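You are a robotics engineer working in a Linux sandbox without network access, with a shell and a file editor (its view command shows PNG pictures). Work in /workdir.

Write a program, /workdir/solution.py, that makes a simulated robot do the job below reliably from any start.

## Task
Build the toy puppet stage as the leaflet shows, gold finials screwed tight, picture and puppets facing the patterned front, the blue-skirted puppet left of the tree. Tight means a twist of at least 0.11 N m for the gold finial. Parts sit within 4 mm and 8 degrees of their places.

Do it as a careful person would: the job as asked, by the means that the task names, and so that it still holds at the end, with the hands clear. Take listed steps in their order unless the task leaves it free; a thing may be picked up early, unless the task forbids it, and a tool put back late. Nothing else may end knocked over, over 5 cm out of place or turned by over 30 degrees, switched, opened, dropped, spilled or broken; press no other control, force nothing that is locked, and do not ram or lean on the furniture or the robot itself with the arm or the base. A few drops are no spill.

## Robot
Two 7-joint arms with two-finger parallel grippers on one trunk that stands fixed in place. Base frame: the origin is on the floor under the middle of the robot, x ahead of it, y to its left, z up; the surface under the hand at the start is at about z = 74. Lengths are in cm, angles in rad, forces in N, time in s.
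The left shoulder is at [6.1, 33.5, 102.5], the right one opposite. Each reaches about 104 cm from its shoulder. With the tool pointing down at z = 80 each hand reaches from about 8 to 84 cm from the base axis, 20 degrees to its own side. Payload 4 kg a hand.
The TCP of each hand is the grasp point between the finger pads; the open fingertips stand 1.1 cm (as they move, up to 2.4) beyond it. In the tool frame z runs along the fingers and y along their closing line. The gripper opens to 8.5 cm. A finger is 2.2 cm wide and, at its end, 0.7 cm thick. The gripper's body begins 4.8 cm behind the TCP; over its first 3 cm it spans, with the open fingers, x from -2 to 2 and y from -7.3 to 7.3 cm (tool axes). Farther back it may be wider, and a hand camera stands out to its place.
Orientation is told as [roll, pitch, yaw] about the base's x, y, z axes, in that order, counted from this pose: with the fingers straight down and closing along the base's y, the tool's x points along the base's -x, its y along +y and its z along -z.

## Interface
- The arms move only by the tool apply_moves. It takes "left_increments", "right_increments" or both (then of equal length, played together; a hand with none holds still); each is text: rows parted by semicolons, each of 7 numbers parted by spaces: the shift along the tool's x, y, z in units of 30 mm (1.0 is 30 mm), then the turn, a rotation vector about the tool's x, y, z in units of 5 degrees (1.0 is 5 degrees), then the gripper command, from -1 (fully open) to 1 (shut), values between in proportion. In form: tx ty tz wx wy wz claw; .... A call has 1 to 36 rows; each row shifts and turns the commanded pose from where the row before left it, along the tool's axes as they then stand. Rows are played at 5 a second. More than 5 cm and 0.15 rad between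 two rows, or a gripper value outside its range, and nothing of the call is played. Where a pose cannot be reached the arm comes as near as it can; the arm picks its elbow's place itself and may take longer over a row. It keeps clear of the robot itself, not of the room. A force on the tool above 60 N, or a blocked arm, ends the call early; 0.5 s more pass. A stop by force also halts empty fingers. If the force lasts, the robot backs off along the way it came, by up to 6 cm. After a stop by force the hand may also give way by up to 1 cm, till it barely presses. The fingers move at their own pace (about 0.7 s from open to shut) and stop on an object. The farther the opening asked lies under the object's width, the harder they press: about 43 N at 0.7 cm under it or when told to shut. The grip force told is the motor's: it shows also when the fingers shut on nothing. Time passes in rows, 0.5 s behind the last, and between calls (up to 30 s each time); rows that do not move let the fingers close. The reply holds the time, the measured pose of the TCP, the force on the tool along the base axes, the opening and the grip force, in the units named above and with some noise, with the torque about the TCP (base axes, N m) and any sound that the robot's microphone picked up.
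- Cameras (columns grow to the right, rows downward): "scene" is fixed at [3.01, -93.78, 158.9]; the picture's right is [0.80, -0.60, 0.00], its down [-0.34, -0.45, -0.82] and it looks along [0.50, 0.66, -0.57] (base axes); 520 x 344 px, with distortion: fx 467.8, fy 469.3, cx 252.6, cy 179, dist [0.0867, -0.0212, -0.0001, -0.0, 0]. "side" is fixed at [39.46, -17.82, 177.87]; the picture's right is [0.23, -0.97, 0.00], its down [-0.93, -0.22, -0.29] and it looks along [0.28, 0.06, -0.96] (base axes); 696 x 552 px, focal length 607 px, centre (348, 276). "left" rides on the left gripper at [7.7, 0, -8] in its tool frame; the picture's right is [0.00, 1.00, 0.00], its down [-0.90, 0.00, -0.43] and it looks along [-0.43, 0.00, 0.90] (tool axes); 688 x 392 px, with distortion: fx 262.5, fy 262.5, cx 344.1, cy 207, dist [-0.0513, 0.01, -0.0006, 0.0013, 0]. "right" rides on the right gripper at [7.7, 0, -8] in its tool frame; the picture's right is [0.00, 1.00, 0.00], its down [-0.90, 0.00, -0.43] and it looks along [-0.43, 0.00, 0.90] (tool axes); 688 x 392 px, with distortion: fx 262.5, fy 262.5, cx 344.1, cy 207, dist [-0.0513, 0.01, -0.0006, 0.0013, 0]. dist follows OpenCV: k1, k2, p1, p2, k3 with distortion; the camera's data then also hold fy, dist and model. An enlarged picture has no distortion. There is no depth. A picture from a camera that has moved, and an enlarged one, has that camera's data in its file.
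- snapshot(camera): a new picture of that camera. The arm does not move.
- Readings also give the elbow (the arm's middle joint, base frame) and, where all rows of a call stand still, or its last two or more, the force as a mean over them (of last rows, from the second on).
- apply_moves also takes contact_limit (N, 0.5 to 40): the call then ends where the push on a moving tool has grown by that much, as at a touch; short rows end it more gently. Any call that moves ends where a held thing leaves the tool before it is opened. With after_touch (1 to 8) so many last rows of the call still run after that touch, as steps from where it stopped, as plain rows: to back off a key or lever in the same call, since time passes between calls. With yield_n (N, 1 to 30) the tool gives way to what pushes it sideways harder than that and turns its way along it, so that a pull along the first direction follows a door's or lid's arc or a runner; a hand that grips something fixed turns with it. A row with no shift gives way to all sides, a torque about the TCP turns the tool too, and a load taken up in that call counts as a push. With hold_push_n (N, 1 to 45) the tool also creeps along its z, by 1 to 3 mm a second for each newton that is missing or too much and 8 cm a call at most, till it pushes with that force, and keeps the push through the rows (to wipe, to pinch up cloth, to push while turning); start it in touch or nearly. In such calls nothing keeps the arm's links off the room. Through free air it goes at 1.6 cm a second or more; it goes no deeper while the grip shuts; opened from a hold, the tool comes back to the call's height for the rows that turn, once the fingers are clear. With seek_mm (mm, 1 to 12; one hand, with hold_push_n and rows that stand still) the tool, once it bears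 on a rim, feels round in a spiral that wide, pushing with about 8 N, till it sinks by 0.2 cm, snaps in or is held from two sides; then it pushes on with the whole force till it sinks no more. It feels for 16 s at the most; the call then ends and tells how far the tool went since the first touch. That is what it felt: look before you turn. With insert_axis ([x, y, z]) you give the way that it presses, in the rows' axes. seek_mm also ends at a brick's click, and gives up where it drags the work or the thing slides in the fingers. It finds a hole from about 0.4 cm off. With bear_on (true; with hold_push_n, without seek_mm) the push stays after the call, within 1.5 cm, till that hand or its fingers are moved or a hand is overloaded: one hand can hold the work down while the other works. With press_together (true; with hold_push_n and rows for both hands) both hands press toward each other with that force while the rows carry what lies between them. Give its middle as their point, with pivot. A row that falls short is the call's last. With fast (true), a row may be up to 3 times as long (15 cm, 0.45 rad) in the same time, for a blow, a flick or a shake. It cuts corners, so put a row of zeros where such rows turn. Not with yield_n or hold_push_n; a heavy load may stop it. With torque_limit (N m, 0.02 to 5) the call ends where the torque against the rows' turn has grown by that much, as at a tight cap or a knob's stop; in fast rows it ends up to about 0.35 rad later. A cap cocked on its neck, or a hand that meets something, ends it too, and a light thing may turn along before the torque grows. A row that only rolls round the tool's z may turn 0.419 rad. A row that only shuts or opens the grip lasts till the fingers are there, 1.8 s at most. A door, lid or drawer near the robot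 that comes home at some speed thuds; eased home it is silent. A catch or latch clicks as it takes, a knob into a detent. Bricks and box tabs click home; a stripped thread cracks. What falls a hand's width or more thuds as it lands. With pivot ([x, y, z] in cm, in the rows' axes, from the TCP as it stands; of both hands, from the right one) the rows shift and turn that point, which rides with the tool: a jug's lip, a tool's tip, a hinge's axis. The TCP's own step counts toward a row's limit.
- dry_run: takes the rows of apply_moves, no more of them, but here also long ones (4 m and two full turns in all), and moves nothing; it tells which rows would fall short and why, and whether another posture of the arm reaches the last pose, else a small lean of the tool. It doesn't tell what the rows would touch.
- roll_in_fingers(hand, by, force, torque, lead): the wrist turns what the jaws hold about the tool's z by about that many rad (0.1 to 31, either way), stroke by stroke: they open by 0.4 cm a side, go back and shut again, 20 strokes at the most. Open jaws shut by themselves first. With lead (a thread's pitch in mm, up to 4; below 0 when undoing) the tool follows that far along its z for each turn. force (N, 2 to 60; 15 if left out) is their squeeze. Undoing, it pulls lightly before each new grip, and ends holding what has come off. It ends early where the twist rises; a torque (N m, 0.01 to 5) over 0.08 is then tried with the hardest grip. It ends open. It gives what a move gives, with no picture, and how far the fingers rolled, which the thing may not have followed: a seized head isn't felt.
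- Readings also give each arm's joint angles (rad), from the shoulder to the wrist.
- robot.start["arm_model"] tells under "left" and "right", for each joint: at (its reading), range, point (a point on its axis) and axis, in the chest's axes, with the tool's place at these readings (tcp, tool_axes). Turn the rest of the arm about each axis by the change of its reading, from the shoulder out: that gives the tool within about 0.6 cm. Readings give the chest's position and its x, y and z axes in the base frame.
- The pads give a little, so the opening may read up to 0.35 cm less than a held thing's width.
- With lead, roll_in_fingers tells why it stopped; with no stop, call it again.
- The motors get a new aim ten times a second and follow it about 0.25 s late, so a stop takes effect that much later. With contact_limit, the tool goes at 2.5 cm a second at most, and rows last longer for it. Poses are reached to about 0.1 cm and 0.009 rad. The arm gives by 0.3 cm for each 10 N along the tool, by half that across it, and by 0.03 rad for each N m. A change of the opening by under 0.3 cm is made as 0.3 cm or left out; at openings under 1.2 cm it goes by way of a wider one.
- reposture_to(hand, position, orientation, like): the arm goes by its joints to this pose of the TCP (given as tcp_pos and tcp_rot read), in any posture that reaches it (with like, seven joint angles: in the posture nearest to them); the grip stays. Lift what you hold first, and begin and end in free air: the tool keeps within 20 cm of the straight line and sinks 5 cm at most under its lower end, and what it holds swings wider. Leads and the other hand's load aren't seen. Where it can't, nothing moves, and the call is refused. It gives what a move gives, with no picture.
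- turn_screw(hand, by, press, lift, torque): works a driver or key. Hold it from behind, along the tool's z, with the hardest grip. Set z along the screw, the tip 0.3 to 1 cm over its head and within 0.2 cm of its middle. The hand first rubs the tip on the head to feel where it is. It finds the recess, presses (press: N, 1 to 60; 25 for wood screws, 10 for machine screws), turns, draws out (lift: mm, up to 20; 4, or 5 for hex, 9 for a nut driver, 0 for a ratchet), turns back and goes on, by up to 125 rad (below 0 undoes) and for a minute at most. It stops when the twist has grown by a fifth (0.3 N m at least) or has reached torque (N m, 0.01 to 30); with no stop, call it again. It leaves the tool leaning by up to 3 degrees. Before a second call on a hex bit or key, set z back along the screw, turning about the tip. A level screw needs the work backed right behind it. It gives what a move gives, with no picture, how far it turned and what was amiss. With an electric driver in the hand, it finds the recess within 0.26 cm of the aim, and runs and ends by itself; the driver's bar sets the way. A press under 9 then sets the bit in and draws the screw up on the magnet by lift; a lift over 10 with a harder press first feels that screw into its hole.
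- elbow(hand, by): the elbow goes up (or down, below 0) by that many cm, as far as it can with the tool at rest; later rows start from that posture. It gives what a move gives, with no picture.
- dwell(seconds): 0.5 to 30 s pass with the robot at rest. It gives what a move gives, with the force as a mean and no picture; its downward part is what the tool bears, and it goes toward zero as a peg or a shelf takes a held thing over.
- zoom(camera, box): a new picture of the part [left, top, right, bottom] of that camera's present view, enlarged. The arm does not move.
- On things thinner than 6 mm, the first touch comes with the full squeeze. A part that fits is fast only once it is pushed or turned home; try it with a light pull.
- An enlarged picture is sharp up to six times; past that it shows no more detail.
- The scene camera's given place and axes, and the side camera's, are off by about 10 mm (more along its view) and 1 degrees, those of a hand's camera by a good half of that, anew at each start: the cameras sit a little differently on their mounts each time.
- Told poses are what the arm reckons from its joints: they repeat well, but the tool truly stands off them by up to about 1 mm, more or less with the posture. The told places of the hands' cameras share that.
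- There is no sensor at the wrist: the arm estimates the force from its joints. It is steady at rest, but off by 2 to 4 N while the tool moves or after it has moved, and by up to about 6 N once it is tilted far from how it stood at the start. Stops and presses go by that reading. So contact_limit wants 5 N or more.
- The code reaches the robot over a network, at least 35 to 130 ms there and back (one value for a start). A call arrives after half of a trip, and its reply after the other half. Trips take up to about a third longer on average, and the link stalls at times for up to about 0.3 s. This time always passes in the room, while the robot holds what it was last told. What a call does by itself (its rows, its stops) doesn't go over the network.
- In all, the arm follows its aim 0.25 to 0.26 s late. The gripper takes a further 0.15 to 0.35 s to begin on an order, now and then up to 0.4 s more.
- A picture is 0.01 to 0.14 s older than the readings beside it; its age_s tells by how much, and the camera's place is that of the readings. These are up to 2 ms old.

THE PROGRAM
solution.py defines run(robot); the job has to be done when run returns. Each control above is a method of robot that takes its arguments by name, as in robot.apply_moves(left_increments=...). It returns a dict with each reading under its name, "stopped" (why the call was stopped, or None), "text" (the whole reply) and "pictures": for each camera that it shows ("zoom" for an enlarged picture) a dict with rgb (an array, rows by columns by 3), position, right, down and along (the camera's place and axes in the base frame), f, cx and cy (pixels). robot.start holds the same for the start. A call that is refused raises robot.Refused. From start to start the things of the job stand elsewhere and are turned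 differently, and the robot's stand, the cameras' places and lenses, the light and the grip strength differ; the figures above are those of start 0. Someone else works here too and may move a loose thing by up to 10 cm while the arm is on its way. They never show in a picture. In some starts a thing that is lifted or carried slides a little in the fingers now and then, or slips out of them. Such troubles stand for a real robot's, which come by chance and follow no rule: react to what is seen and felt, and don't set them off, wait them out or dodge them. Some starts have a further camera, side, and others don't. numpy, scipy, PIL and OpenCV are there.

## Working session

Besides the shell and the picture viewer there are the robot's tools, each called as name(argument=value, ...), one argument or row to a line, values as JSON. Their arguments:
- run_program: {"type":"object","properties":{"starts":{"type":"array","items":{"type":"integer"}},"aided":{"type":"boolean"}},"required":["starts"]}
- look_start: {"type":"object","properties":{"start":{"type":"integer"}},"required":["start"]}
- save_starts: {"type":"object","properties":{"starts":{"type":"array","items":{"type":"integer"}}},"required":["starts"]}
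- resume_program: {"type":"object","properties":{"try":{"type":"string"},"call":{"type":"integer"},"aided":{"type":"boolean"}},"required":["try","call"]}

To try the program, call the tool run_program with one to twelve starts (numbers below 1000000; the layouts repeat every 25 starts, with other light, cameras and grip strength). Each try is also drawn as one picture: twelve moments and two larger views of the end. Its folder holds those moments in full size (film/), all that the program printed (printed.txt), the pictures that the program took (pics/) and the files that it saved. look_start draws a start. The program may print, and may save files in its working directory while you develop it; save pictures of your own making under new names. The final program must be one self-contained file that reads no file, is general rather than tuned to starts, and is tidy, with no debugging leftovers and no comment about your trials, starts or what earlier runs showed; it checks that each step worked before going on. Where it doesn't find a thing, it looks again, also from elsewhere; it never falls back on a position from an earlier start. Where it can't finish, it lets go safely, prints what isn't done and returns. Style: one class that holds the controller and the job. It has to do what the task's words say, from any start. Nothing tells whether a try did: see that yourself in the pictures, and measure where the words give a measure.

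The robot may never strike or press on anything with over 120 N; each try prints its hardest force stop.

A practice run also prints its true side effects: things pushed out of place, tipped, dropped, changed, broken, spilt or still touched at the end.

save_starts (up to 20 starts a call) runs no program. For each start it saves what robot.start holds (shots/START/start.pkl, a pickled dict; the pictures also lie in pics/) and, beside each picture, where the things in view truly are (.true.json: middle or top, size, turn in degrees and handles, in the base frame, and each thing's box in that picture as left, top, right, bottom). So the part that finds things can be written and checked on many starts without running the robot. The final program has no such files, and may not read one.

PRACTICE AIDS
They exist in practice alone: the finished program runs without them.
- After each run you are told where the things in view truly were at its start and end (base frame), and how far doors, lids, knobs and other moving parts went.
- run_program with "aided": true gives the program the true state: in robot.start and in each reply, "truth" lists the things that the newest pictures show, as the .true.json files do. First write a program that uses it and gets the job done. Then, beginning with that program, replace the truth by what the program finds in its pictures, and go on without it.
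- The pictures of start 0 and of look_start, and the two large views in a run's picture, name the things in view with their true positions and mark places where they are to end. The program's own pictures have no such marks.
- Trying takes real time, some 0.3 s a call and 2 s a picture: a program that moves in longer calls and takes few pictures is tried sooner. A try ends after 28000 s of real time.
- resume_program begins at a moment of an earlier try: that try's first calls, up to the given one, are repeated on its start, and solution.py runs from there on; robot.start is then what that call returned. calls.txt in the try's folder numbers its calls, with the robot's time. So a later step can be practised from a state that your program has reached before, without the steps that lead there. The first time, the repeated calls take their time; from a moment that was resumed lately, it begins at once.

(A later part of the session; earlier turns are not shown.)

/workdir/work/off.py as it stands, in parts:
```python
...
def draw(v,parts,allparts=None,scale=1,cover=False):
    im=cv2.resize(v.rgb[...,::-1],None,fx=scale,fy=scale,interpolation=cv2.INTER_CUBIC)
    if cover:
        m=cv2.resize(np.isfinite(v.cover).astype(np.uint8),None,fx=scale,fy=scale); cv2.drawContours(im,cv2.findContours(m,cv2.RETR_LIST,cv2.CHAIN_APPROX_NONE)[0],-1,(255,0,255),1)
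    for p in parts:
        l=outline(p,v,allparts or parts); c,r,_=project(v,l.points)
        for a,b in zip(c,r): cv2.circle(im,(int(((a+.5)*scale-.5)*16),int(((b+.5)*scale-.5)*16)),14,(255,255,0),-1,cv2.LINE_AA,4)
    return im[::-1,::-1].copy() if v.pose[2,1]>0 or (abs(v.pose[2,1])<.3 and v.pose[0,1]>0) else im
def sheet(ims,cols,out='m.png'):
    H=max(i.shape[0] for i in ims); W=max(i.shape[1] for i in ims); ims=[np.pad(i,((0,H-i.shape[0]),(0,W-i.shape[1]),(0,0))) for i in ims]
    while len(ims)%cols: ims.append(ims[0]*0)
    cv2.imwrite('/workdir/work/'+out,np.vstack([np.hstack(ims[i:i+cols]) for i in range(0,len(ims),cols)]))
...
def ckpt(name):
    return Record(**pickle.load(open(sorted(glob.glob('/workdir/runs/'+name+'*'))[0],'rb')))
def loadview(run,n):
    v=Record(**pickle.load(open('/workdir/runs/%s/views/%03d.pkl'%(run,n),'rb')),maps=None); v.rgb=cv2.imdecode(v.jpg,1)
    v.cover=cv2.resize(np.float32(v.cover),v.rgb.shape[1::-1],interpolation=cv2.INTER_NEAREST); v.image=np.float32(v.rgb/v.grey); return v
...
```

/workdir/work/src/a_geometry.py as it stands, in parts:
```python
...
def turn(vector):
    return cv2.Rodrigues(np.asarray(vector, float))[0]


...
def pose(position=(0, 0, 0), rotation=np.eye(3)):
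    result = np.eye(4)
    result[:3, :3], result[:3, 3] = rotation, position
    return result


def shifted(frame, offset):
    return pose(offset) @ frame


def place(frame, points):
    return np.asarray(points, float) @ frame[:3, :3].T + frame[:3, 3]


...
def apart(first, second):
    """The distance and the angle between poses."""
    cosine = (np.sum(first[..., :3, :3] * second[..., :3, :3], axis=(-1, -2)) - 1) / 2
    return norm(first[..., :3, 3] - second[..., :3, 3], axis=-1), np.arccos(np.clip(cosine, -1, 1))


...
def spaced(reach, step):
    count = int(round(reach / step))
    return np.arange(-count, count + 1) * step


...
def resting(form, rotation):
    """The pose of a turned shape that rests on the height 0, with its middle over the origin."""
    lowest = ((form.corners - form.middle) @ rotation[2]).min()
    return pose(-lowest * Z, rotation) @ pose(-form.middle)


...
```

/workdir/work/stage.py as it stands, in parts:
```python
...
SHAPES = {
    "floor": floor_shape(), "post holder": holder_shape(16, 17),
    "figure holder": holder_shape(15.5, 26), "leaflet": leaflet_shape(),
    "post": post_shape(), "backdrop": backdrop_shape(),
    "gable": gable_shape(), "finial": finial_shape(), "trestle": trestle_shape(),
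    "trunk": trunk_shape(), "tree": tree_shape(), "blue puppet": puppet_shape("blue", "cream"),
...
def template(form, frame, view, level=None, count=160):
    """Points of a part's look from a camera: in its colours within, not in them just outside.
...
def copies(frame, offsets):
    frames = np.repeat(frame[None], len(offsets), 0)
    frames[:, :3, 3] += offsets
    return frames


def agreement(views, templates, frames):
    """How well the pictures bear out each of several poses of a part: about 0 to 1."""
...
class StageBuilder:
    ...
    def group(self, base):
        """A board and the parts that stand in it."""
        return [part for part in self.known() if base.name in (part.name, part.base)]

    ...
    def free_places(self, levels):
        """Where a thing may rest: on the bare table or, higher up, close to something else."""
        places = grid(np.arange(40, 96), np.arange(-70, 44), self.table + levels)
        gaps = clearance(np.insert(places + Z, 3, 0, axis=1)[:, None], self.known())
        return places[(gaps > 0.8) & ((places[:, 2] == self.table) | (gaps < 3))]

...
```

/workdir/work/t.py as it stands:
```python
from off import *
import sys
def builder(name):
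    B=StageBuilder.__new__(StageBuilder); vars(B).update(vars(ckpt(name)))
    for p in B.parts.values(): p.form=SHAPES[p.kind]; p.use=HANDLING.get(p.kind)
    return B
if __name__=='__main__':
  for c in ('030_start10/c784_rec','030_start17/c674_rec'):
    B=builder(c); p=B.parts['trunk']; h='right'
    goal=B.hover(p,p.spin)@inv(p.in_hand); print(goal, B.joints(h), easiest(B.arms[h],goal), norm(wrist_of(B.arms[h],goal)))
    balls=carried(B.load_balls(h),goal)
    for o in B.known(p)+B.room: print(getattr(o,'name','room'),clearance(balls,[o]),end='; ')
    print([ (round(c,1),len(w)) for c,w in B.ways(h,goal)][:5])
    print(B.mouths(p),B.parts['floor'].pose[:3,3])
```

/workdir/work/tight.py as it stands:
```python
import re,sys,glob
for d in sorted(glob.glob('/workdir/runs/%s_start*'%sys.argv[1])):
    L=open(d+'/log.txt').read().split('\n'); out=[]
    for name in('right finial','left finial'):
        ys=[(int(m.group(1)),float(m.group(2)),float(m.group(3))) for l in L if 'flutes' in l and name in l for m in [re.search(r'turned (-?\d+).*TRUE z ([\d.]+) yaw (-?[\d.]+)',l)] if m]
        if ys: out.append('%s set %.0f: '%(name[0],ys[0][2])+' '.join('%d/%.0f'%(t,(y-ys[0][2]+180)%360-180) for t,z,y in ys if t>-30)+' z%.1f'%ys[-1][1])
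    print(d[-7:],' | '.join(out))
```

```bash
cd /workdir/runs; sed -n 1,95p 037_start105/log.txt | cut -c1-230; grep -n "TROUBLE" 037_*/log.txt | cut -c1-200; cd ../work; for r in 037_start228 037_start105 037_start12 037_start20; do python tight.py $r; done
```

```text
  0    0.0  find 
  5    5.4   search floor
  5    5.4    guesses floor 1.75 0.86 (68.0 -10.6 -9) | 1.32 0.56 (68.6 -7.4 171) | 1.18 0.52 (67.4 -14.5 -9)
  7    5.4    fit/confirm floor: fit 0.80 seen 277 moved [-0.47 -0.06  0.04] [ 0. -0. -0.] err [0.37 0.36 0.05] yaw -0 tilt 0/0
 15   19.8  park left
 23   36.4  park right
 24   40.0  fit/calibrate floor: fit 0.86 seen 1082 moved [-0.46 -0.37  0.03] [-0.  -0.  -0.1] err [-0.09 -0.01  0.08] yaw -0 tilt 0/0
 24   40.0  fit/calibrate floor: fit 0.86 seen 1082 moved [-0. -0.  0.] [-0. -0. -0.] err [-0.09 -0.01  0.08] yaw -0 tilt 0/0
 24   40.0  find 
 28   47.5   search leaflet
 28   47.5    guesses leaflet 0.80 0.30 (105.3 -78.0 170) | 0.57 0.29 (98.3 -6.3 162) | 0.48 0.20 (98.1 -18.3 -98)
 28   47.5   search figure holder
 28   47.5    guesses figure holder 1.32 0.59 (62.3 -43.2 167) | 0.96 0.46 (77.4 15.4 64) | 0.55 0.20 (63.8 -51.8 60)
 30   47.5    fit/confirm figure holder: fit 0.58 seen 87 moved [ 0.12 -0.2  -0.02] [-0.1  0.  -1.4] err [-0.11  0.14  0.06] yaw -2 tilt 0/0
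 30   47.5   search gable
 30   47.5    guesses gable 1.44 0.78 (53.2 -4.8 172) | 0.72 0.42 (52.4 -10.4 172) | 0.45 0.29 (96.7 21.7 93)
 32   47.5    fit/confirm gable: fit 0.74 seen 152 moved [0.01 0.03 0.  ] [ 0.  -0.   0.1] err [-0.22  0.11  0.08] yaw 0 tilt 0/0
 32   47.5   search post holder
 32   47.5    guesses post holder 1.30 0.60 (73.4 17.7 63) | 1.27 0.61 (73.5 17.8 64) | 0.84 0.38 (61.0 -51.7 76)
 34   47.5    fit/confirm post holder: fit 0.46 seen 99 moved [-0.05  0.12 -0.  ] [ 0.  -0.   0.7] (no truth)
 34   47.5   search trunk
 34   47.5    guesses trunk 1.65 0.84 (47.1 -31.9 168) | 0.94 0.50 (47.8 -28.8 168) | 0.47 0.23 (41.3 -40.7 126)
 36   47.5    fit/confirm trunk: fit 0.86 seen 95 moved [0.03 0.01 0.  ] [ 0. -0.  0.] err [-0.28  0.11  0.08] yaw -0 tilt 0/0
 36   47.5   search right finial
 36   47.5    guesses right finial 1.26 0.68 (51.6 13.8 1) | 1.18 0.64 (57.6 30.3 19) | 0.48 0.00 (93.7 9.4 56)
 38   47.5    fit/confirm right finial: fit 0.73 seen 17 moved [-0.02  0.03  0.  ] [0.  0.  0.6] err [-0.19  0.09  0.03] yaw -23 tilt 0/0
 38   47.5   search left finial
 38   47.5    guesses left finial 1.18 0.64 (57.6 30.3 19) | 0.76 0.50 (92.0 -54.9 -4) | 0.48 0.00 (93.7 9.4 56)
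 40   47.5    fit/confirm left finial: fit 0.73 seen 17 moved [0.08 0.11 0.  ] [ 0.   0.  -0.9] err [-0.07  0.16  0.03] yaw 19 tilt 0/0
 45   68.8   search leaflet
 45   68.8    guesses leaflet 0.82 0.28 (102.6 -79.3 168) | 0.60 0.29 (98.9 -3.8 158) | 0.33 0.07 (90.1 -72.3 51)
 50   83.3   search leaflet
 50   83.3    guesses leaflet 0.70 0.25 (106.9 -70.4 170) | 0.64 0.34 (89.2 9.1 -17) | 0.49 0.18 (72.2 -5.5 -27)
 51   86.8   unwind right
 51   86.8    park right
 52   89.1  TROUBLE the right hand has no clear way travel<overlook<find<survey<persist
 52   89.1  recover 
 52   89.1   retreat left
 52   89.1   retreat right
 58   93.3   fit/confirm gable: fit 0.74 seen 153 moved [0.02 0.01 0.  ] [ 0. -0.  0.] err [-0.2   0.12  0.08] yaw 0 tilt 0/0
 60   93.3   fit/confirm right finial: fit 0.74 seen 17 moved [0.02 0.01 0.  ] [0.  0.  0.6] err [-0.17  0.1   0.03] yaw -22 tilt 0/0
 62   93.3   fit/confirm left finial: fit 0.72 seen 17 moved [0.03 0.02 0.  ] [ 0.   0.  -0.5] err [-0.04  0.18  0.03] yaw 19 tilt 0/0
 64   93.3   fit/confirm trunk: fit 0.86 seen 95 moved [ 0.02 -0.01  0.  ] [ 0. -0.  0.] err [-0.26  0.1   0.08] yaw -0 tilt 0/0
 66   93.3   fit/confirm floor: fit 0.85 seen 277 moved [-0.02  0.06 -0.01] [0. 0. 0.] err [-0.11  0.05  0.07] yaw -0 tilt 0/0
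 68   93.3   fit/confirm post holder: fit 0.46 seen 99 moved [ 0.02  0.01 -0.  ] [ 0. -0.  0.] (no truth)
 70   93.3   fit/confirm figure holder: fit 0.59 seen 87 moved [ 0.01 -0.01 -0.02] [-0.1  0.   0. ] err [-0.1   0.13  0.06] yaw -2 tilt 0/0
 70   93.3   find 
 74   97.8    search leaflet
 74   97.8     guesses leaflet 0.80 0.27 (105.6 -76.1 169) | 0.62 0.23 (109.4 -58.3 163) | 0.53 0.27 (89.8 -5.7 147)
 78  103.3    search leaflet
 78  103.3     guesses leaflet 0.77 0.37 (108.8 -33.6 166) | 0.74 0.37 (95.9 -10.7 167) | 0.68 0.30 (104.2 4.2 150)
 82  109.4    search leaflet
 82  109.4     guesses leaflet 0.55 0.18 (107.9 -70.6 176) | 0.43 0.18 (71.6 -5.5 -27) | 0.43 0.21 (87.5 -34.3 58)
 83  113.0    unwind right
 83  113.0     park right
 84  115.4  TROUBLE the right hand has no clear way travel<overlook<find<recover<persist
 84  115.4  recover 
 84  115.4   retreat left
 84  115.4   retreat right
 90  119.7   fit/confirm gable: fit 0.74 seen 152 moved [ 0.02 -0.    0.  ] [ 0. -0. -0.] err [-0.18  0.11  0.08] yaw 0 tilt 0/0
 92  119.7   fit/confirm right finial: fit 0.73 seen 17 moved [ 0.01 -0.01  0.  ] [0.  0.  0.4] err [-0.16  0.08  0.04] yaw -22 tilt 0/0
 94  119.7   fit/confirm left finial: fit 0.74 seen 17 moved [ 0.02 -0.02  0.  ] [ 0.   0.  -0.4] err [-0.03  0.16  0.03] yaw 18 tilt 0/0
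 96  119.7   fit/confirm trunk: fit 0.86 seen 95 moved [0.01 0.01 0.  ] [ 0. -0. -0.] err [-0.25  0.11  0.09] yaw -0 tilt 0/0
 98  119.7   fit/confirm floor: fit 0.85 seen 277 moved [ 0.01 -0.   -0.  ] [ 0.  0. -0.] err [-0.1   0.05  0.07] yaw -0 tilt 0/0
100  119.7   fit/confirm post holder: fit 0.46 seen 99 moved [ 0.01  0.   -0.  ] [ 0. -0. -0.] (no truth)
102  119.7   fit/confirm figure holder: fit 0.57 seen 87 moved [ 0.03  0.   -0.02] [-0.1  0.  -0. ] err [-0.07  0.13  0.06] yaw -2 tilt 0/0
102  119.7   find 
106  124.2    search leaflet
106  124.2     guesses leaflet 1.27 0.74 (84.2 -8.2 -14) | 0.80 0.26 (105.8 -76.9 170) | 0.57 0.20 (95.8 3.5 135)
108  124.2     fit/confirm leaflet: fit 0.67 seen 319 moved [ 0.21  0.06 -0.01] [-0.   0.  -0.4] (no truth)
108  124.2   find 
108  124.2  find 
117  140.0  park left
123  161.9  unwind right
123  161.9   park right
131  182.2  park right
132  185.3  fit/calibrate floor: fit 0.86 seen 1082 moved [-0.   -0.03  0.01] [-0.  -0.   0.1] err [-0.1   0.02  0.08] yaw -0 tilt 0/0
132  185.3  fit/calibrate floor: fit 0.86 seen 1082 moved [ 0. -0.  0.] [-0. -0. -0.] err [-0.1   0.02  0.08] yaw -0 tilt 0/0
132  185.3  find 
132  185.3  install right post
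132  185.3   pick right post
132  185.3    choose_grip right post left cost 0.0 at [-0.5  0.  10. ] z [ 0.71  0.   -0.71] x [-0.7  0.  -0.7]
136  193.8    fit/spot post holder: fit 0.54 seen 50 moved [-0.18  0.01  0.  ] [0.  0.  0.1] err [ 0.14 -0.16  0.07] yaw -0 tilt 0/0
136  193.8    fit/spot right post: fit 0.78 seen 93 moved [-0.11 -0.03  0.01] [0.1 0.1 0. ] err [-0.22  0.    0.12] yaw -0 tilt 0/0
139  196.0    fit/spot post holder: fit 0.51 seen 47 moved [-0.02 -0.   -0.  ] [0. 0. 0.] err [ 0.12 -0.16  0.07] yaw -0 tilt 0/0
139  196.0    fit/spot right post: fit 0.76 seen 86 moved [ 0.02 -0.01  0.  ] [-0.   0.1 -0.1] err [-0.21 -0.01  0.12] yaw -0 tilt 0/0
142  201.8    set_jaws left 0.00 -> 1.98 [2.1, -3.5, -0.7]
145  214.6   enter left right post
146  214.6     TRUTH green paint tin [96.6, -50.2, 76.5] -99.0 0
149  214.6     trial/follow_slide right post 1.31 fit 0.70 at [0.1  0.02 0.  ] [ 0. -0. -0.]
149  214.6     trial/follow_slide right post 1.31 fit 0.70 at [0.1  0.02 0.  ] [ 0. -0. -0.]
149  214.6     fit/measure right post: fit 0.71 seen 80 moved [0.09 0.04 0.01] [ 0.2 -0.3 -0. ] err [-0.1   0.    0.12] yaw 0 tilt 1/0
149  214.6     fit/measure floor: fit 0.86 seen 161 moved [ 0.02  0.02 -0.04] [0.  0.1 0. ] err [-0.08  0.04  0.04] yaw -0 tilt 0/0
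149  214.6    measure left right post tips-mouths [[0.12, 0.13, 3.05]] part [  4.3  -12.38   4.75] [ 0.2 -0.6 -0.2] force [1.7, -1.8, -0.7]
156  219.5     trial/follow_slide right post 1.28 fit 0.71 at [-0.01 -0.02 -0.02] [ 0.  0. -0.]
037_start105/log.txt:36: 52   89.1  TROUBLE the right hand has no clear way travel<overlook<find<survey<persist
037_start105/log.txt:56: 84  115.4  TROUBLE the right hand has no clear way travel<overlook<find<recover<persist
037_start105/log.txt:829:963 1326.9  TROUBLE the blue puppet does not sit in its place check<install<persist
```

```bash
cd /workdir/runs; grep -n "install blue" -A110 037_start105/log.txt | cut -c1-230 | grep -v "trial/"
```

```text
780:912 1265.3  install blue puppet
781-912 1265.3   pick blue puppet
782-912 1265.3    choose_grip blue puppet right cost 0.0 at [0.  0.  7.8] z [ 0.  0. -1.] x [ 1. -0.  0.]
783-914 1269.7    TRUTH yellow paint tin [93.1, -56.3, 76.5] -59.0 0
784-915 1269.7    fit/spot figure holder: fit 0.83 seen 94 moved [0.21 0.1  0.05] [-0.1  0.1 -0. ] err [0.08 0.22 0.14] yaw -0 tilt 0/0
785-915 1269.7    fit/spot blue puppet: fit 0.64 seen 47 moved [0.29 0.42 0.07] [-0.4  0.3  0.3] err [-0.09  0.13  0.19] yaw 0 tilt 1/0
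786-918 1271.7    fit/spot figure holder: fit 0.84 seen 93 moved [ 0.   -0.    0.04] [-0.   0.1  0.1] err [0.08 0.21 0.18] yaw 0 tilt 0/0
787-918 1271.7    fit/spot blue puppet: fit 0.68 seen 51 moved [0.03 0.06 0.05] [-0.1  0.2  0.1] err [-0.06  0.19  0.24] yaw 0 tilt 1/0
788-921 1277.4    set_jaws right 0.00 -> 1.95 [0.3, -1.6, -0.2]
789-923 1281.3   park left
790-925 1291.8   enter right blue puppet
791-927 1295.9     watch left True az 151 el 29 d 30
792-930 1299.6     watch left True az 91 el 14 d 30
795-932 1299.6     fit/measure blue puppet: fit 0.54 seen 108 moved [0.02 0.04 0.04] [ 0.8  0.5 -0. ] err [-0.24  0.15  0.14] yaw 11 tilt 1/2
796-932 1299.6     fit/measure floor: fit 0.72 seen 50 moved [ 0.01 -0.02 -0.  ] [-0.1 -0.1  0.1] err [-0.16  0.11  0.07] yaw -0 tilt 0/0
797-932 1299.6     fit/measure trunk: fit 0.80 seen 110 moved [ 0.02  0.04 -0.01] [-0.   0.3 -0. ] err [-0.1   0.08  0.06] yaw -0 tilt 0/0
798-932 1299.6    measure right blue puppet tips-mouths [[-0.13, 0.15, 3.21]] part [-3.88  5.82  9.68] [ 1.   0.7 -0.1] force [-0.7, -1.2, -0.3]
799-939 1308.2     watch left True az 151 el 28 d 30
802-941 1308.2     fit/measure blue puppet: fit 0.57 seen 106 moved [-0.    0.03 -0.02] [ 0.6 -0.3 -0. ] err [-0.22  0.17  0.06] yaw 10 tilt 0/1
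803-941 1308.2     fit/measure floor: fit 0.72 seen 73 moved [-0.01  0.01  0.  ] [-0.1 -0.1 -0. ] err [-0.17  0.12  0.08] yaw -0 tilt 0/0
804-941 1308.2     fit/measure trunk: fit 0.81 seen 139 moved [ 0.    0.08 -0.  ] [-0.   0.3 -0. ] err [-0.11  0.1   0.07] yaw -0 tilt 0/0
805-941 1308.2    measure right blue puppet tips-mouths [[-0.0, -0.01, 0.41]] part [-3.79  5.69  6.89] [ 0.3 -0.3  0.4] force [-1.2, -1.0, -0.1]
808-947 1313.8     fit/measure blue puppet: fit 0.57 seen 71 moved [-0.05 -0.02  0.  ] [ 0.  0. -0.] err [-0.28  0.15  0.06] yaw 10 tilt 0/1
809-947 1313.8     fit/measure floor: fit 0.78 seen 40 moved [-0.04  0.01  0.  ] [ 0. -0. -0.] err [-0.2   0.13  0.08] yaw -0 tilt 0/0
810-947 1313.8     fit/measure trunk: fit 0.79 seen 98 moved [-0.03  0.04  0.  ] [0.1 0.2 0.1] err [-0.23  0.04  0.07] yaw -0 tilt 1/0
811-947 1313.8    measure right blue puppet tips-mouths [[-0.02, -0.07, -0.49]] part [-3.81  5.66  5.99] [ 0.3 -0.3  0.4] force [-0.5, -0.9, 0.5]
812-947 1313.8   lower right blue puppet
815-952 1318.1     fit/measure blue puppet: fit 0.55 seen 76 moved [-0.02 -0.01 -0.01] [-0.1 -0.4  0. ] err [-0.28  0.08  0.04] yaw 11 tilt 0/1
816-952 1318.1     fit/measure floor: fit 0.76 seen 48 moved [0.01 0.   0.  ] [0. 0. 0.] err [-0.19  0.13  0.08] yaw -0 tilt 0/0
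817-952 1318.1     fit/measure trunk: fit 0.80 seen 92 moved [-0.02  0.02  0.01] [-0.1 -0.1 -0. ] err [-0.15  0.06  0.08] yaw -0 tilt 0/0
818-952 1318.1    measure right blue puppet tips-mouths [[-0.0, -0.1, -1.81]] part [-3.83  5.66  4.67] [-0.1 -0.3 -0. ] force [-1.4, -1.4, 4.8]
819-952 1318.1   release right
820-953 1320.2    set_jaws right 3.25 -> 3.26 [-0.5, -0.6, 1.1]
821-955 1323.0    TRUTH blue-skirted little puppet [64.8, -4.8, 84.6] -110.0 0
822-957 1323.0    fit/check blue puppet: fit 0.63 seen 75 moved [-0.01  0.01 -0.04] [ 0.3  0.6 -9.2] err [-0.28  0.09  0.  ] yaw 1 tilt 0/0
823-957 1323.0    fit/check floor: fit 0.77 seen 50 moved [-0.03 -0.01 -0.  ] [ 0. -0. -0.] err [-0.22  0.12  0.08] yaw -0 tilt 0/0
824-957 1323.0    fit/check trunk: fit 0.80 seen 78 moved [-0.01 -0.03 -0.01] [0.1 0.2 0.1] err [-0.16  0.03  0.07] yaw -0 tilt 1/0
825-961 1326.9    watch left True az 92 el 28 d 30
826-963 1326.9    fit/check blue puppet: fit 0.62 seen 123 moved [0.05 0.01 0.01] [-0.5 -0.2 -2. ] err [-0.23  0.09  0.01] yaw -1 tilt 1/0
827-963 1326.9    fit/check floor: fit 0.71 seen 96 moved [0.04 0.03 0.  ] [-0.2 -0.1  0.1] err [-0.17  0.15  0.08] yaw -0 tilt 0/0
828-963 1326.9    fit/check trunk: fit 0.80 seen 109 moved [ 0.04  0.1  -0.  ] [-0.   0.5  0. ] err [-0.13  0.04  0.07] yaw -0 tilt 0/0
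829-963 1326.9  TROUBLE the blue puppet does not sit in its place check<install<persist
830-963 1326.9  recover 
831-963 1326.9   retreat left
832-963 1326.9   retreat right
833-964 1328.7    set_jaws right 3.96 -> 4.00 [-0.4, -1.5, -0.5]
834-971 1342.8   fit/confirm blue puppet: fit 0.65 seen 68 moved [-0.03 -0.03  0.  ] [ 0.  -0.   0.1] err [-0.26  0.06  0.02] yaw -1 tilt 1/0
835-973 1342.8   fit/confirm leaflet: fit 0.60 seen 196 moved [ 0.05  0.02 -0.01] [-0.   0.  -0.1] (no truth)
836-975 1342.8   fit/confirm floor: fit 0.79 seen 180 moved [-0.08 -0.13  0.01] [ 0.   0.  -0.2] err [-0.26  0.02  0.09] yaw -0 tilt 0/0
837-977 1342.8   fit/confirm post holder: fit 0.85 seen 113 moved [-0.02  0.08  0.01] [-0.  -0.   0.1] (no truth)
838-979 1342.8   fit/confirm figure holder: fit 0.86 seen 133 moved [-0.28 -0.21 -0.01] [ 0.  -0.  -0.1] err [-0.2   0.01  0.17] yaw -0 tilt 0/0
839-979 1342.8   find 
840-979 1342.8   find 
841:979 1342.8  install blue puppet
842-979 1342.8   pick blue puppet
843-979 1342.8    choose_grip blue puppet right cost 1.0 at [0.  0.  7.8] z [ 0.  0. -1.] x [-1.  0.  0.]
844-982 1354.7    guesses blue puppet 0.92 0.60 (64.6 -4.8 -16)
845-982 1354.7    fit/spot blue puppet: fit 0.65 seen 29 moved [ 0.   -0.01 -0.  ] [ 0.  -0.  -2.8] err [-0.22  0.08  0.02] yaw 1 tilt 1/0
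846-984 1356.8    guesses blue puppet 1.04 0.66 (64.6 -4.8 -23)
847-984 1356.8    fit/spot blue puppet: fit 0.67 seen 31 moved [0.01 0.   0.  ] [ 0.  -0.   1.5] err [-0.21  0.06  0.02] yaw -1 tilt 1/0
848-988 1363.0    set_jaws right 0.00 -> 1.95 [-1.0, -0.7, 1.9]
849-990 1366.3   enter right blue puppet
850-994 1370.8     watch left True az 91 el 14 d 30
853-996 1370.8     fit/measure blue puppet: fit 0.60 seen 121 moved [-0.06  0.    0.09] [ 0.2 -0.5  0.1] err [-0.21  0.11  0.17] yaw -1 tilt 0/1
854-996 1370.8     fit/measure floor: fit 0.66 seen 81 moved [ 0.11  0.05 -0.  ] [-0.1  0.   0. ] err [-0.15  0.08  0.07] yaw -0 tilt 0/0
855-996 1370.8     fit/measure trunk: fit 0.84 seen 134 moved [0.12 0.13 0.  ] [0.  0.4 0.1] err [-0.08  0.08  0.08] yaw -0 tilt 0/0
856-996 1370.8    measure right blue puppet tips-mouths [[-0.12, -0.06, 3.11]] part [-3.92  5.66  9.59] [ 0.4 -0.3 -0.2] force [1.3, -0.5, 0.8]
857-1003 1380.7     watch left True az 166 el 28 d 40
860-1005 1380.7     fit/measure blue puppet: fit 0.64 seen 121 moved [-0.04  0.   -0.09] [0.5 0.2 0. ] err [-0.27  0.05  0.07] yaw -1 tilt 0/1
861-1005 1380.7     fit/measure floor: fit 0.74 seen 68 moved [-0.01  0.01 -0.01] [-0.1 -0.   0. ] err [-0.16  0.09  0.06] yaw -0 tilt 0/0
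862-1005 1380.7     fit/measure trunk: fit 0.84 seen 145 moved [-0.01  0.09 -0.  ] [-0.   0.4  0. ] err [-0.11  0.09  0.07] yaw -0 tilt 0/0
863-1005 1380.7    measure right blue puppet tips-mouths [[-0.1, -0.0, 0.33]] part [-3.89  5.71  6.81] [ 0.5  0.2 -0.2] force [-0.7, 0.1, -0.4]
866-1012 1387.4     fit/measure blue puppet: fit 0.63 seen 88 moved [ 0.05 -0.03 -0.03] [-0.  -0.2  0. ] err [-0.24  0.07  0.05] yaw -1 tilt 0/1
867-1012 1387.4     fit/measure floor: fit 0.82 seen 37 moved [-0.04 -0.01  0.  ] [ 0.  -0.  -0.1] err [-0.2   0.07  0.07] yaw -0 tilt 0/0
868-1012 1387.4     fit/measure trunk: fit 0.84 seen 106 moved [-0.03  0.02  0.01] [0.1 0.2 0.1] err [-0.23  0.01  0.08] yaw -0 tilt 1/0
869-1012 1387.4    measure right blue puppet tips-mouths [[0.1, -0.07, -0.52]] part [-3.71  5.67  5.98] [ 0.5 -0.2 -0.1] force [0.0, -0.8, 1.1]
870-1012 1387.4   lower right blue puppet
873-1017 1391.7     fit/measure blue puppet: fit 0.63 seen 88 moved [ 0.02 -0.04 -0.02] [-0.1 -0.3  0. ] err [-0.22  0.02 -0.  ] yaw -1 tilt 0/0
874-1017 1391.7     fit/measure floor: fit 0.73 seen 54 moved [-0.01 -0.01  0.  ] [ 0. -0. -0.] err [-0.2   0.07  0.07] yaw -1 tilt 0/0
875-1017 1391.7     fit/measure trunk: fit 0.85 seen 97 moved [-0.04  0.01 -0.01] [-0.   0.2 -0. ] err [-0.18  0.02  0.07] yaw -0 tilt 1/0
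876-1017 1391.7    measure right blue puppet tips-mouths [[0.05, -0.08, -1.85]] part [-3.8   5.69  4.63] [ 0.1 -0.1  0.4] force [-0.5, -0.5, 4.1]
877-1017 1391.7   release right
878-1018 1393.8    set_jaws right 3.25 -> 3.20 [-0.7, 0.1, 1.3]
879-1022 1396.6    fit/check blue puppet: fit 0.64 seen 89 moved [-0.04 -0.   -0.  ] [-0.3 -0.2  0.3] err [-0.26  0.02 -0.  ] yaw -1 tilt 0/0
880-1022 1396.6    fit/check floor: fit 0.74 seen 54 moved [-0.01 -0.02 -0.  ] [ 0. -0.  0.] err [-0.21  0.05  0.07] yaw -0 tilt 0/0
881-1022 1396.6    fit/check trunk: fit 0.85 seen 82 moved [-0.01 -0.04 -0.  ] [-0.  -0.3 -0. ] err [-0.19 -0.01  0.07] yaw -0 tilt 1/0
882-1022 1396.6   check right blue puppet sunk [1.85]off (array([-0.01,  0.04, -0.07]), array([-0.2, -0.3,  0.7]))
883-1022 1396.6  install red puppet
884-1022 1396.6   pick red puppet
885-1022 1396.6    choose_grip red puppet right cost 0.0 at [0.  0.  7.8] z [ 0.  0. -1.] x [ 1. -0.  0.]
886-1025 1402.9    fit/spot figure holder: fit 0.88 seen 113 moved [ 0.13  0.2  -0.  ] [-0.1  0.   0.2] err [-0.07  0.21  0.17] yaw 0 tilt 0/0
887-1025 1402.9    fit/spot red puppet: fit 0.67 seen 47 moved [ 0.25  0.5  -0.01] [-0.4  0.2  0.5] err [-0.11  0.03  0.21] yaw 0 tilt 1/0
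888-1028 1405.0    fit/spot figure holder: fit 0.86 seen 116 moved [ 0.01 -0.03 -0.  ] [-0.  0.  0.] err [-0.07  0.17  0.17] yaw 0 tilt 0/0
889-1028 1405.0    fit/spot red puppet: fit 0.70 seen 50 moved [ 0.05  0.05 -0.01] [-0.   0.1  0.1] err [-0.07  0.08  0.19] yaw 1 tilt 1/0
890-1031 1410.7    set_jaws right 0.00 -> 1.95 [0.0, 0.3, 2.4]
891-1033 1415.8   enter right red puppet
892-1037 1422.7     watch left True az 60 el 42 d 40
895-1039 1422.7     fit/measure red puppet: fit 0.64 seen 116 moved [-0.04 -0.09 -0.12] [ 0.2  0.1 -0. ] err [-0.08 -0.02  0.12] yaw 0 tilt 0/0
896-1039 1422.7     fit/measure floor: fit 0.86 seen 37 moved [ 0.05 -0.   -0.01] [0.  0.1 0.2] err [-0.17  0.05  0.07] yaw -0 tilt 0/0
897-1039 1422.7     fit/measure trunk: fit 0.77 seen 116 moved [ 0.05  0.11 -0.  ] [-0.1  0.3  0.1] err [-0.11 -0.02  0.07] yaw -0 tilt 0/0
898-1039 1422.7    measure right red puppet tips-mouths [[-0.17, -0.17, 2.85]] part [-4.   -5.69  9.33] [ 0.   0.2 -0.2] force [-1.1, -1.0, -0.1]
899-1046 1435.4     watch left True az 151 el 29 d 30
902-1048 1435.4     fit/measure red puppet: fit 0.64 seen 123 moved [ 0.01 -0.02 -0.06] [ 0.1  0.  -0. ] err [-0.02  0.    0.06] yaw 1 tilt 0/1
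903-1048 1435.4     fit/measure floor: fit 0.81 seen 30 moved [0.02 0.04 0.03] [ 0.   0.1 -0.1] err [-0.15  0.09  0.11] yaw -0 tilt 0/0
904-1048 1435.4     fit/measure trunk: fit 0.74 seen 106 moved [0.02 0.16 0.02] [-0.1  0.4 -0. ] err [-0.09  0.02  0.09] yaw -0 tilt 0/0
905-1048 1435.4    measure right red puppet tips-mouths [[-0.02, -0.04, 0.37]] part [-3.84 -5.58  6.83] [ 0.3 -0.1 -0. ] force [-0.3, 0.9, -0.1]
908-1055 1441.9     fit/measure red puppet: fit 0.65 seen 81 moved [-0.05  0.01 -0.  ] [-0.  -0.4 -0. ] err [-0.09  0.01  0.05] yaw 1 tilt 0/1
909-1055 1441.9     fit/measure floor: fit 0.79 seen 23 moved [-0.04 -0.    0.  ] [ 0.  -0.   0.1] err [-0.19  0.08  0.11] yaw -0 tilt 0/0
910-1055 1441.9     fit/measure trunk: fit 0.79 seen 79 moved [-0.05  0.01  0.02] [0.1 0.3 0. ] err [-0.14  0.03  0.11] yaw -0 tilt 1/0
911-1055 1441.9    measure right red puppet tips-mouths [[-0.0, -0.04, -0.45]] part [-3.85 -5.56  6.02] [ 0.2 -0.5 -0.1] force [0.3, -0.5, 1.8]
912-1055 1441.9   lower right red puppet
915-1061 1446.8     fit/measure red puppet: fit 0.62 seen 82 moved [-0.04  0.01  0.01] [ 0. -0. -0.] err [-0.17  0.09  0.04] yaw 1 tilt 0/0
916-1061 1446.8     fit/measure floor: fit 0.78 seen 31 moved [-0.02  0.    0.  ] [ 0.  -0.   0.1] err [-0.21  0.09  0.11] yaw -0 tilt 0/0
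917-1061 1446.8     fit/measure trunk: fit 0.80 seen 58 moved [-0.03  0.01  0.01] [0.1 0.3 0.1] err [-0.17  0.04  0.11] yaw -0 tilt 1/0
918-1061 1446.8    measure right red puppet tips-mouths [[-0.02, 0.01, -1.86]] part [-3.86 -5.48  4.61] [-0.2  0.  -0.2] force [-0.1, -0.6, 2.2]
919-1061 1446.8   release right
920-1062 1448.7    set_jaws right 3.25 -> 3.33 [-0.4, -0.9, 1.0]
921-1064 1451.5    TRUTH red-faced little puppet [62.9, -15.8, 84.6] -99.0 0
922-1066 1451.5    fit/check red puppet: fit 0.66 seen 80 moved [ 0.01 -0.   -0.01] [ 0.2  0.3 -0.4] err [-0.17 -0.01  0.02] yaw -1 tilt 0/0
923-1066 1451.5    fit/check floor: fit 0.78 seen 34 moved [-0.02 -0.01  0.  ] [ 0. -0. -0.] err [-0.23  0.08  0.11] yaw -0 tilt 0/0
924-1066 1451.5    fit/check trunk: fit 0.78 seen 64 moved [-0.   -0.01 -0.  ] [-0.  -0.2 -0.1] err [-0.18  0.03  0.11] yaw -0 tilt 1/0
925-1066 1451.5   check right red puppet sunk [1.88]off (array([-0.05,  0.19, -0.1 ]), array([-0. ,  0.3, -0.6]))
926-1066 1451.5  inspect 
927-1072 1460.2   fit/confirm floor: fit 0.79 seen 179 moved [-0.02 -0.01  0.02] [-0.   0.  -0.3] err [-0.24  0.07  0.09] yaw -1 tilt 0/0
928-1072 1460.2  withdraw left
929-1072 1460.2   retreat left
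930-1072 1460.2   park left
931-1073 1463.8  withdraw right
932-1073 1463.8   retreat right
933-1073 1463.8   park right
934-1074 1466.0  PRINT The stage is built.
935-1074 1466.0  end: cpu 113 s, real 2263 s, mem 191 MB
```

```bash
cd /workdir/work; cat tight.py; cat ov.py; grep -h "guesses leaflet" ../runs/03[0-7]_*/log.txt | cut -c1-150 | awk '{print}' | head -70; python - <<'E'
from off import *
V=[loadview('037_start105',n) for n in (27,28)]
L0=ckpt('037_start105/c132').parts['leaflet']; L0.form=SHAPES['leaflet']
sheet([draw(v,[L0],scale=1) for v in V],1)
E
```

```text
import re,sys,glob
for d in sorted(glob.glob('/workdir/runs/%s_start*'%sys.argv[1])):
    L=open(d+'/log.txt').read().split('\n'); out=[]
    for name in('right finial','left finial'):
        ys=[(int(m.group(1)),float(m.group(2)),float(m.group(3))) for l in L if 'flutes' in l and name in l for m in [re.search(r'turned (-?\d+).*TRUE z ([\d.]+) yaw (-?[\d.]+)',l)] if m]
        if ys: out.append('%s set %.0f: '%(name[0],ys[0][2])+' '.join('%d/%.0f'%(t,(y-ys[0][2]+180)%360-180) for t,z,y in ys if t>-30)+' z%.1f'%ys[-1][1])
    print(d[-7:],' | '.join(out))
import cv2,glob,numpy as np,sys
run=sys.argv[1]; w=1376; ims=[cv2.imread(f) for k in sys.argv[2:] for f in sorted(glob.glob('/workdir/runs/%s/o%s*'%(run,k)))[-1:]]
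ims=[cv2.resize(i,(w,int(i.shape[0]*w/i.shape[1])),interpolation=cv2.INTER_AREA) if i.shape[1]>w else i for i in ims]
rows=[]
for i in ims:
    if rows and rows[-1].shape[1]+i.shape[1]<=w and rows[-1].shape[0]==i.shape[0]: rows[-1]=np.hstack([rows[-1],i])
    else: rows.append(i)
cv2.imwrite('/workdir/work/m.png',np.vstack([np.pad(i,((0,0),(0,w-i.shape[1]),(0,0))) for i in rows]))
 32   74.2    guesses leaflet 1.26 0.72 (82.0 -7.9 -24) | 0.56 0.27 (89.6 -22.9 102) | 0.52 0.21 (78.7 -31.0 30)
 27   47.9    guesses leaflet 1.22 0.67 (84.5 -12.9 -9) | 0.63 0.26 (90.5 2.3 -36) | 0.55 0.21 (97.4 -13.2 34)
 30   62.2    guesses leaflet 1.25 0.72 (80.4 -9.8 -18) | 0.67 0.34 (86.7 7.5 -20) | 0.41 0.15 (99.2 6.7 -22)
 28   61.1    guesses leaflet 1.28 0.76 (83.4 -10.8 -15) | 0.66 0.31 (87.9 6.8 -14) | 0.53 0.19 (88.1 -32.8 57)
 31   70.6    guesses leaflet 1.21 0.74 (82.8 -13.0 -11) | 0.54 0.26 (96.7 -22.1 137) | 0.42 0.21 (79.6 -0.6 -49)
 31   63.7    guesses leaflet 0.64 0.29 (88.7 -12.5 167) | 0.53 0.20 (96.3 -9.7 47) | 0.47 0.21 (87.5 -26.8 54)
 48   83.9    guesses leaflet 1.33 0.71 (77.6 -12.7 -15) | 0.76 0.36 (88.2 -15.7 165) | 0.65 0.28 (90.6 -24.3 130)
 26   45.2    guesses leaflet 1.30 0.74 (83.5 -15.5 -5) | 0.78 0.39 (81.3 -18.0 6) | 0.55 0.25 (98.9 -9.2 -143)
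 30   65.9    guesses leaflet 1.24 0.76 (84.4 -14.0 -10) | 0.55 0.28 (97.7 -25.6 141) | 0.39 0.20 (87.5 6.6 -64)
 28   58.4    guesses leaflet 1.18 0.73 (83.8 -12.1 -5) | 0.66 0.25 (91.9 -10.9 48) | 0.50 0.24 (101.2 -0.0 149)
 29   51.4    guesses leaflet 1.26 0.73 (84.1 -12.6 -10) | 0.53 0.29 (97.5 -7.8 172) | 0.52 0.21 (88.0 -32.9 61)
 29   61.1    guesses leaflet 1.28 0.74 (85.4 -8.7 -6) | 0.58 0.23 (93.1 8.7 -35) | 0.53 0.19 (91.4 -28.2 61)
 31   69.6    guesses leaflet 1.21 0.75 (84.8 -11.6 -4) | 0.49 0.16 (96.1 -37.2 77) | 0.26 0.16 (89.9 10.9 -42)
 30   68.9    guesses leaflet 1.26 0.79 (84.4 -14.6 -5) | 0.56 0.13 (98.2 -70.5 10) | 0.55 0.23 (88.0 -31.0 25)
 29   52.2    guesses leaflet 1.26 0.71 (78.9 -11.2 -9) | 0.53 0.19 (85.5 -31.7 57) | 0.37 0.22 (88.0 7.1 -38)
 26   45.6    guesses leaflet 1.25 0.75 (83.4 -13.5 -7) | 0.62 0.26 (91.4 -14.4 171) | 0.49 0.18 (93.4 -2.2 133)
 31   65.5    guesses leaflet 1.17 0.74 (84.1 -13.9 -10) | 0.64 0.28 (95.5 -6.7 -179) | 0.51 0.23 (97.2 13.4 -35)
 28   48.5    guesses leaflet 1.17 0.71 (82.7 -13.7 -5) | 0.52 0.26 (99.3 -3.7 -149) | 0.38 0.19 (92.9 -36.1 59)
 29   65.1    guesses leaflet 1.21 0.75 (84.6 -14.6 -3) | 0.52 0.25 (94.9 -32.2 98) | 0.26 0.11 (98.9 -73.6 -145)
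 29   58.5    guesses leaflet 1.34 0.78 (83.3 -9.9 -7) | 0.56 0.18 (92.6 -0.7 125) | 0.53 0.20 (89.8 -28.0 50)
 31   64.8    guesses leaflet 0.58 0.25 (87.9 -11.9 151) | 0.56 0.23 (103.2 6.1 -73) | 0.49 0.24 (91.8 -29.0 63)
 47   76.5    guesses leaflet 1.24 0.74 (83.8 -13.6 -12) | 0.52 0.22 (96.9 -22.9 -82) | 0.47 0.22 (90.0 -36.7 53)
 28   47.2    guesses leaflet 0.70 0.32 (95.8 -10.1 176) | 0.56 0.29 (91.0 -28.0 86) | 0.47 0.25 (78.1 -8.9 12)
 47   67.2    guesses leaflet 0.63 0.28 (96.4 -8.8 164) | 0.53 0.24 (79.0 -14.9 32) | 0.51 0.21 (90.8 -24.2 32)
 54   82.2    guesses leaflet 0.47 0.12 (99.5 -47.5 -31) | 0.47 0.18 (93.4 -11.4 93) | 0.41 0.14 (74.9 -3.0 -27)
 63  102.2    guesses leaflet 0.78 0.22 (103.7 0.5 133) | 0.57 0.19 (85.6 -33.3 37) | 0.54 0.15 (94.0 -54.6 3)
 31   65.2    guesses leaflet 0.62 0.25 (96.1 -7.6 154) | 0.59 0.25 (89.1 -16.0 132) | 0.49 0.18 (99.0 8.4 -62)
 48   85.4    guesses leaflet 1.21 0.74 (80.4 -16.4 -7) | 0.63 0.27 (93.6 -26.5 -154) | 0.48 0.22 (81.7 -41.5 27)
 29   58.6    guesses leaflet 1.22 0.71 (80.4 -12.6 -19) | 0.66 0.31 (91.1 -15.4 160) | 0.49 0.21 (82.0 -35.8 73)
 31   65.7    guesses leaflet 1.12 0.69 (82.9 -12.0 -9) | 0.64 0.31 (101.6 -12.5 151) | 0.51 0.17 (101.6 9.5 -62)
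 29   52.0    guesses leaflet 1.28 0.75 (82.5 -14.4 -15) | 0.52 0.24 (98.4 -13.4 37) | 0.41 0.17 (98.5 9.8 -33)
 29   60.4    guesses leaflet 1.19 0.72 (81.7 -7.7 -24) | 0.65 0.34 (88.9 9.0 -23) | 0.58 0.22 (78.1 -31.0 28)
 33   74.4    guesses leaflet 1.21 0.74 (84.5 -12.9 -9) | 0.76 0.35 (95.3 -13.5 -178) | 0.47 0.27 (95.2 1.7 -135)
 27   46.1    guesses leaflet 1.30 0.75 (84.6 -14.0 -10) | 0.65 0.34 (88.4 4.0 -12) | 0.46 0.18 (88.5 -33.7 59)
 33   83.2    guesses leaflet 1.21 0.72 (83.1 -10.1 -7) | 0.48 0.20 (95.2 -18.1 -137) | 0.45 0.12 (91.3 13.1 -74)
 28   47.5    guesses leaflet 0.80 0.30 (105.3 -78.0 170) | 0.57 0.29 (98.3 -6.3 162) | 0.48 0.20 (98.1 -18.3 -98)
 45   68.8    guesses leaflet 0.82 0.28 (102.6 -79.3 168) | 0.60 0.29 (98.9 -3.8 158) | 0.33 0.07 (90.1 -72.3 51)
 50   83.3    guesses leaflet 0.70 0.25 (106.9 -70.4 170) | 0.64 0.34 (89.2 9.1 -17) | 0.49 0.18 (72.2 -5.5 -27)
 74   97.8     guesses leaflet 0.80 0.27 (105.6 -76.1 169) | 0.62 0.23 (109.4 -58.3 163) | 0.53 0.27 (89.8 -5.7 147)
 78  103.3     guesses leaflet 0.77 0.37 (108.8 -33.6 166) | 0.74 0.37 (95.9 -10.7 167) | 0.68 0.30 (104.2 4.2 150)
 82  109.4     guesses leaflet 0.55 0.18 (107.9 -70.6 176) | 0.43 0.18 (71.6 -5.5 -27) | 0.43 0.21 (87.5 -34.3 58)
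106  124.2     guesses leaflet 1.27 0.74 (84.2 -8.2 -14) | 0.80 0.26 (105.8 -76.9 170) | 0.57 0.20 (95.8 3.5 135)
 33   62.4    guesses leaflet 1.17 0.71 (84.6 -14.1 -9) | 0.66 0.27 (89.4 -8.8 154) | 0.51 0.25 (90.3 2.4 -75)
 29   51.4    guesses leaflet 0.55 0.26 (90.8 -15.3 130) | 0.52 0.23 (94.1 -11.5 47) | 0.51 0.19 (88.6 -32.4 58)
 46   73.1    guesses leaflet 1.20 0.73 (84.1 -12.7 -10) | 0.53 0.20 (86.6 3.1 -33) | 0.48 0.21 (94.8 -28.7 98)
 37   86.5    guesses leaflet 0.56 0.24 (96.9 -20.5 -139) | 0.55 0.20 (84.2 10.3 -60) | 0.53 0.32 (102.0 -15.2 140)
 53   98.8    guesses leaflet 0.51 0.20 (78.2 -19.9 26) | 0.50 0.23 (97.7 -2.6 132) | 0.44 0.22 (89.7 -30.2 22)
 57  105.0    guesses leaflet 1.23 0.73 (83.1 -10.0 -7) | 0.73 0.43 (83.7 -11.4 173) | 0.58 0.22 (106.3 -2.1 -172)
```

View /workdir/work/m.png

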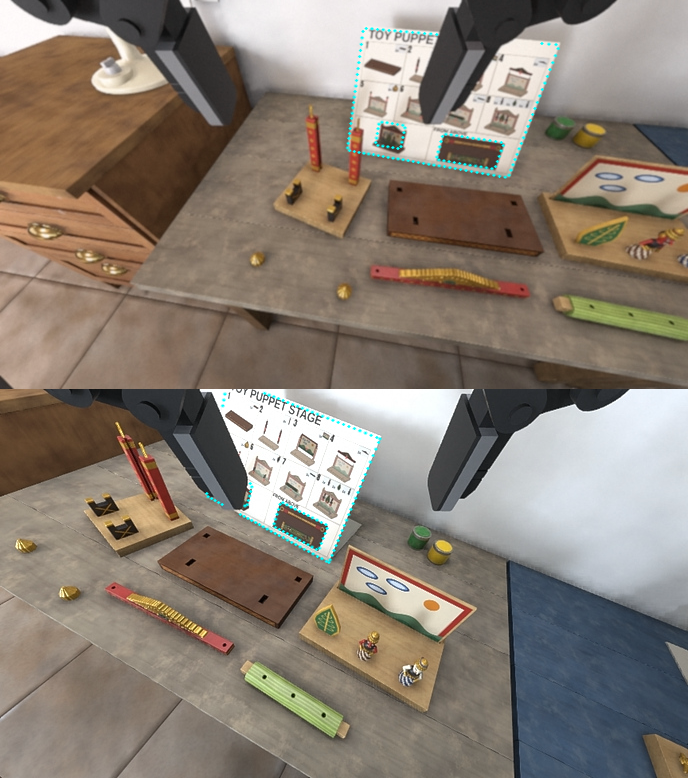

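```bash
cd /workdir/work; export OMP_NUM_THREADS=1 OPENBLAS_NUM_THREADS=1; cat > t11.py <<'E'
from t import *
import re,stage
def cases():
    for d in sorted(glob.glob('/workdir/runs/03[0-7]_*')):
        if not os.path.exists(d+'/log.txt'): continue
        run=os.path.basename(d); txt=open(d+'/log.txt').read()
        ns=[int(m.group(1)) for m in re.finditer(r'^ *(\d+) .*search leaflet',txt,re.M)]
        c=sorted(glob.glob(d+'/c*install_right_post*'))
        if not ns or not c: continue
        B=builder(run+'/'+os.path.basename(c[0])[:4])
        if B.parts['leaflet'].pose is None: print(run,'never found'); continue
        for n in ns[:3]: yield run,n,B
def hm(form,views,yaws,places,count):
    middle=places.mean(0); frames=[pose(rotation=turn(y*Z))@resting(form,np.eye(3)) for y in yaws]
    return frames,np.array([agreement(views,[template(form,shifted(f,middle),v,None,count) for v in views],copies(f,places)) for f in frames])
if __name__=='__main__':
  for run,n,B in list(cases())[int(sys.argv[1])::2]:
    P=B.parts['leaflet']; T=P.pose.copy(); keep={k:p.pose for k,p in B.parts.items()}
    for k,p in B.parts.items():
        if k!='floor': p.pose=None
    V=[loadview(run,k) for k in (n-1,n)]; places=B.free_places(LEVELS[:1]); mid=place(T,P.form.middle); out=[]
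    for yaws,count in ((np.arange(36)*np.pi/18,50),(spaced(.7,.12),50),(spaced(.7,.12),160)):
        frames,heat=hm(P.form,V,yaws,places,count); rank=None; sc=[]
        for r in range(6):
            k,b=np.unravel_index(heat.argmax(),heat.shape); F=shifted(frames[k],places[b]); sc.append(heat.max())
            if rank is None and norm((place(F,P.form.middle)-mid)[:2])<5 and apart(F,T)[1]<.3: rank=r
            heat[:,norm(places-places[b],axis=1)<4+.3*P.form.radius]=-9
        out.append('%s %.2f/%.2f'%(rank,sc[rank or 0],sc[1] if rank==0 else sc[0]))
    print(run,n,*out,sep=' | ',flush=True)
    for k,p in B.parts.items(): p.pose=keep[k]
E
python t11.py 0 > o1.txt 2>&1 & python t11.py 1 > o2.txt 2>&1; wait; cat o1.txt o2.txt | sort; for r in 037; do python tight.py $r; done
```

```text
030_start10 | 32 | 0 0.60/0.55 | 0 0.53/0.46 | 0 0.50/0.37
030_start11 | 27 | None 0.50/0.50 | 0 0.55/0.43 | 0 0.47/0.40
030_start13 | 30 | 1 0.54/0.54 | None 0.53/0.53 | 0 0.45/0.40
030_start14 | 28 | 0 0.52/0.47 | 0 0.52/0.47 | 0 0.53/0.41
030_start15 | 31 | None 0.57/0.57 | None 0.52/0.52 | 0 0.44/0.37
030_start16 | 31 | None 0.56/0.56 | None 0.52/0.52 | 0 0.48/0.40
030_start16 | 48 | None 0.59/0.59 | 0 0.62/0.46 | 0 0.54/0.41
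030_start17 | 26 | None 0.56/0.56 | 1 0.47/0.47 | 0 0.52/0.37
030_start18 | 30 | None 0.51/0.51 | 1 0.46/0.47 | 0 0.41/0.34
031_start19 | 28 | None 0.53/0.53 | 0 0.54/0.46 | 0 0.45/0.38
031_start20 | 29 | 0 0.54/0.45 | 0 0.55/0.46 | 0 0.55/0.38
031_start21 | 29 | 0 0.59/0.47 | 0 0.54/0.47 | 0 0.52/0.40
031_start22 | 31 | 0 0.55/0.45 | 0 0.54/0.43 | 0 0.48/0.35
031_start23 | 30 | None 0.56/0.56 | None 0.49/0.49 | 0 0.50/0.38
031_start24 | 29 | None 0.53/0.53 | 0 0.60/0.51 | 0 0.49/0.36
031_start25 | 26 | None 0.50/0.50 | 0 0.50/0.48 | 0 0.50/0.37
031_start43 | 31 | 2 0.48/0.63 | 0 0.55/0.48 | 0 0.44/0.44
034_start228 | 33 | None 0.53/0.53 | 0 0.51/0.44 | 0 0.48/0.37
037_start105 | 28 | None 0.52/0.52 | 0 0.49/0.47 | 0 0.39/0.37
037_start105 | 45 | None 0.55/0.55 | None 0.46/0.46 | 1 0.35/0.44
037_start105 | 50 | None 0.49/0.49 | 0 0.52/0.41 | 0 0.48/0.41
037_start12 | 33 | 0 0.55/0.49 | None 0.55/0.55 | 0 0.49/0.38
037_start20 | 29 | None 0.51/0.51 | 0 0.55/0.47 | 0 0.54/0.38
037_start20 | 46 | 0 0.60/0.48 | None 0.51/0.51 | 0 0.47/0.39
037_start228 | 37 | None 0.60/0.60 | 0 0.51/0.44 | 0 0.56/0.34
037_start228 | 53 | None 0.54/0.54 | None 0.53/0.53 | 0 0.41/0.36
037_start228 | 57 | 0 0.61/0.51 | 0 0.59/0.43 | 0 0.56/0.37
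tart105 r set -77: -1/6 23/-18 46/-27 z94.4 | l set -119: -6/7 18/-16 42/-28 z94.4
start12 r set -28: -2/6 20/-17 44/-27 z94.4 | l set -26: -5/4 20/-14 38/-21 z94.5
start20 r set -141: -4/12 19/-11 45/-32 62/-39 z94.4 | l set -104: -7/2 17/-22 41/-38 56/-44 z94.4
tart228 r set -53: -1/5 21/-18 46/-27 z94.5 | l set -41: -2/2 21/-22 46/-39 62/-39 z94.4
```

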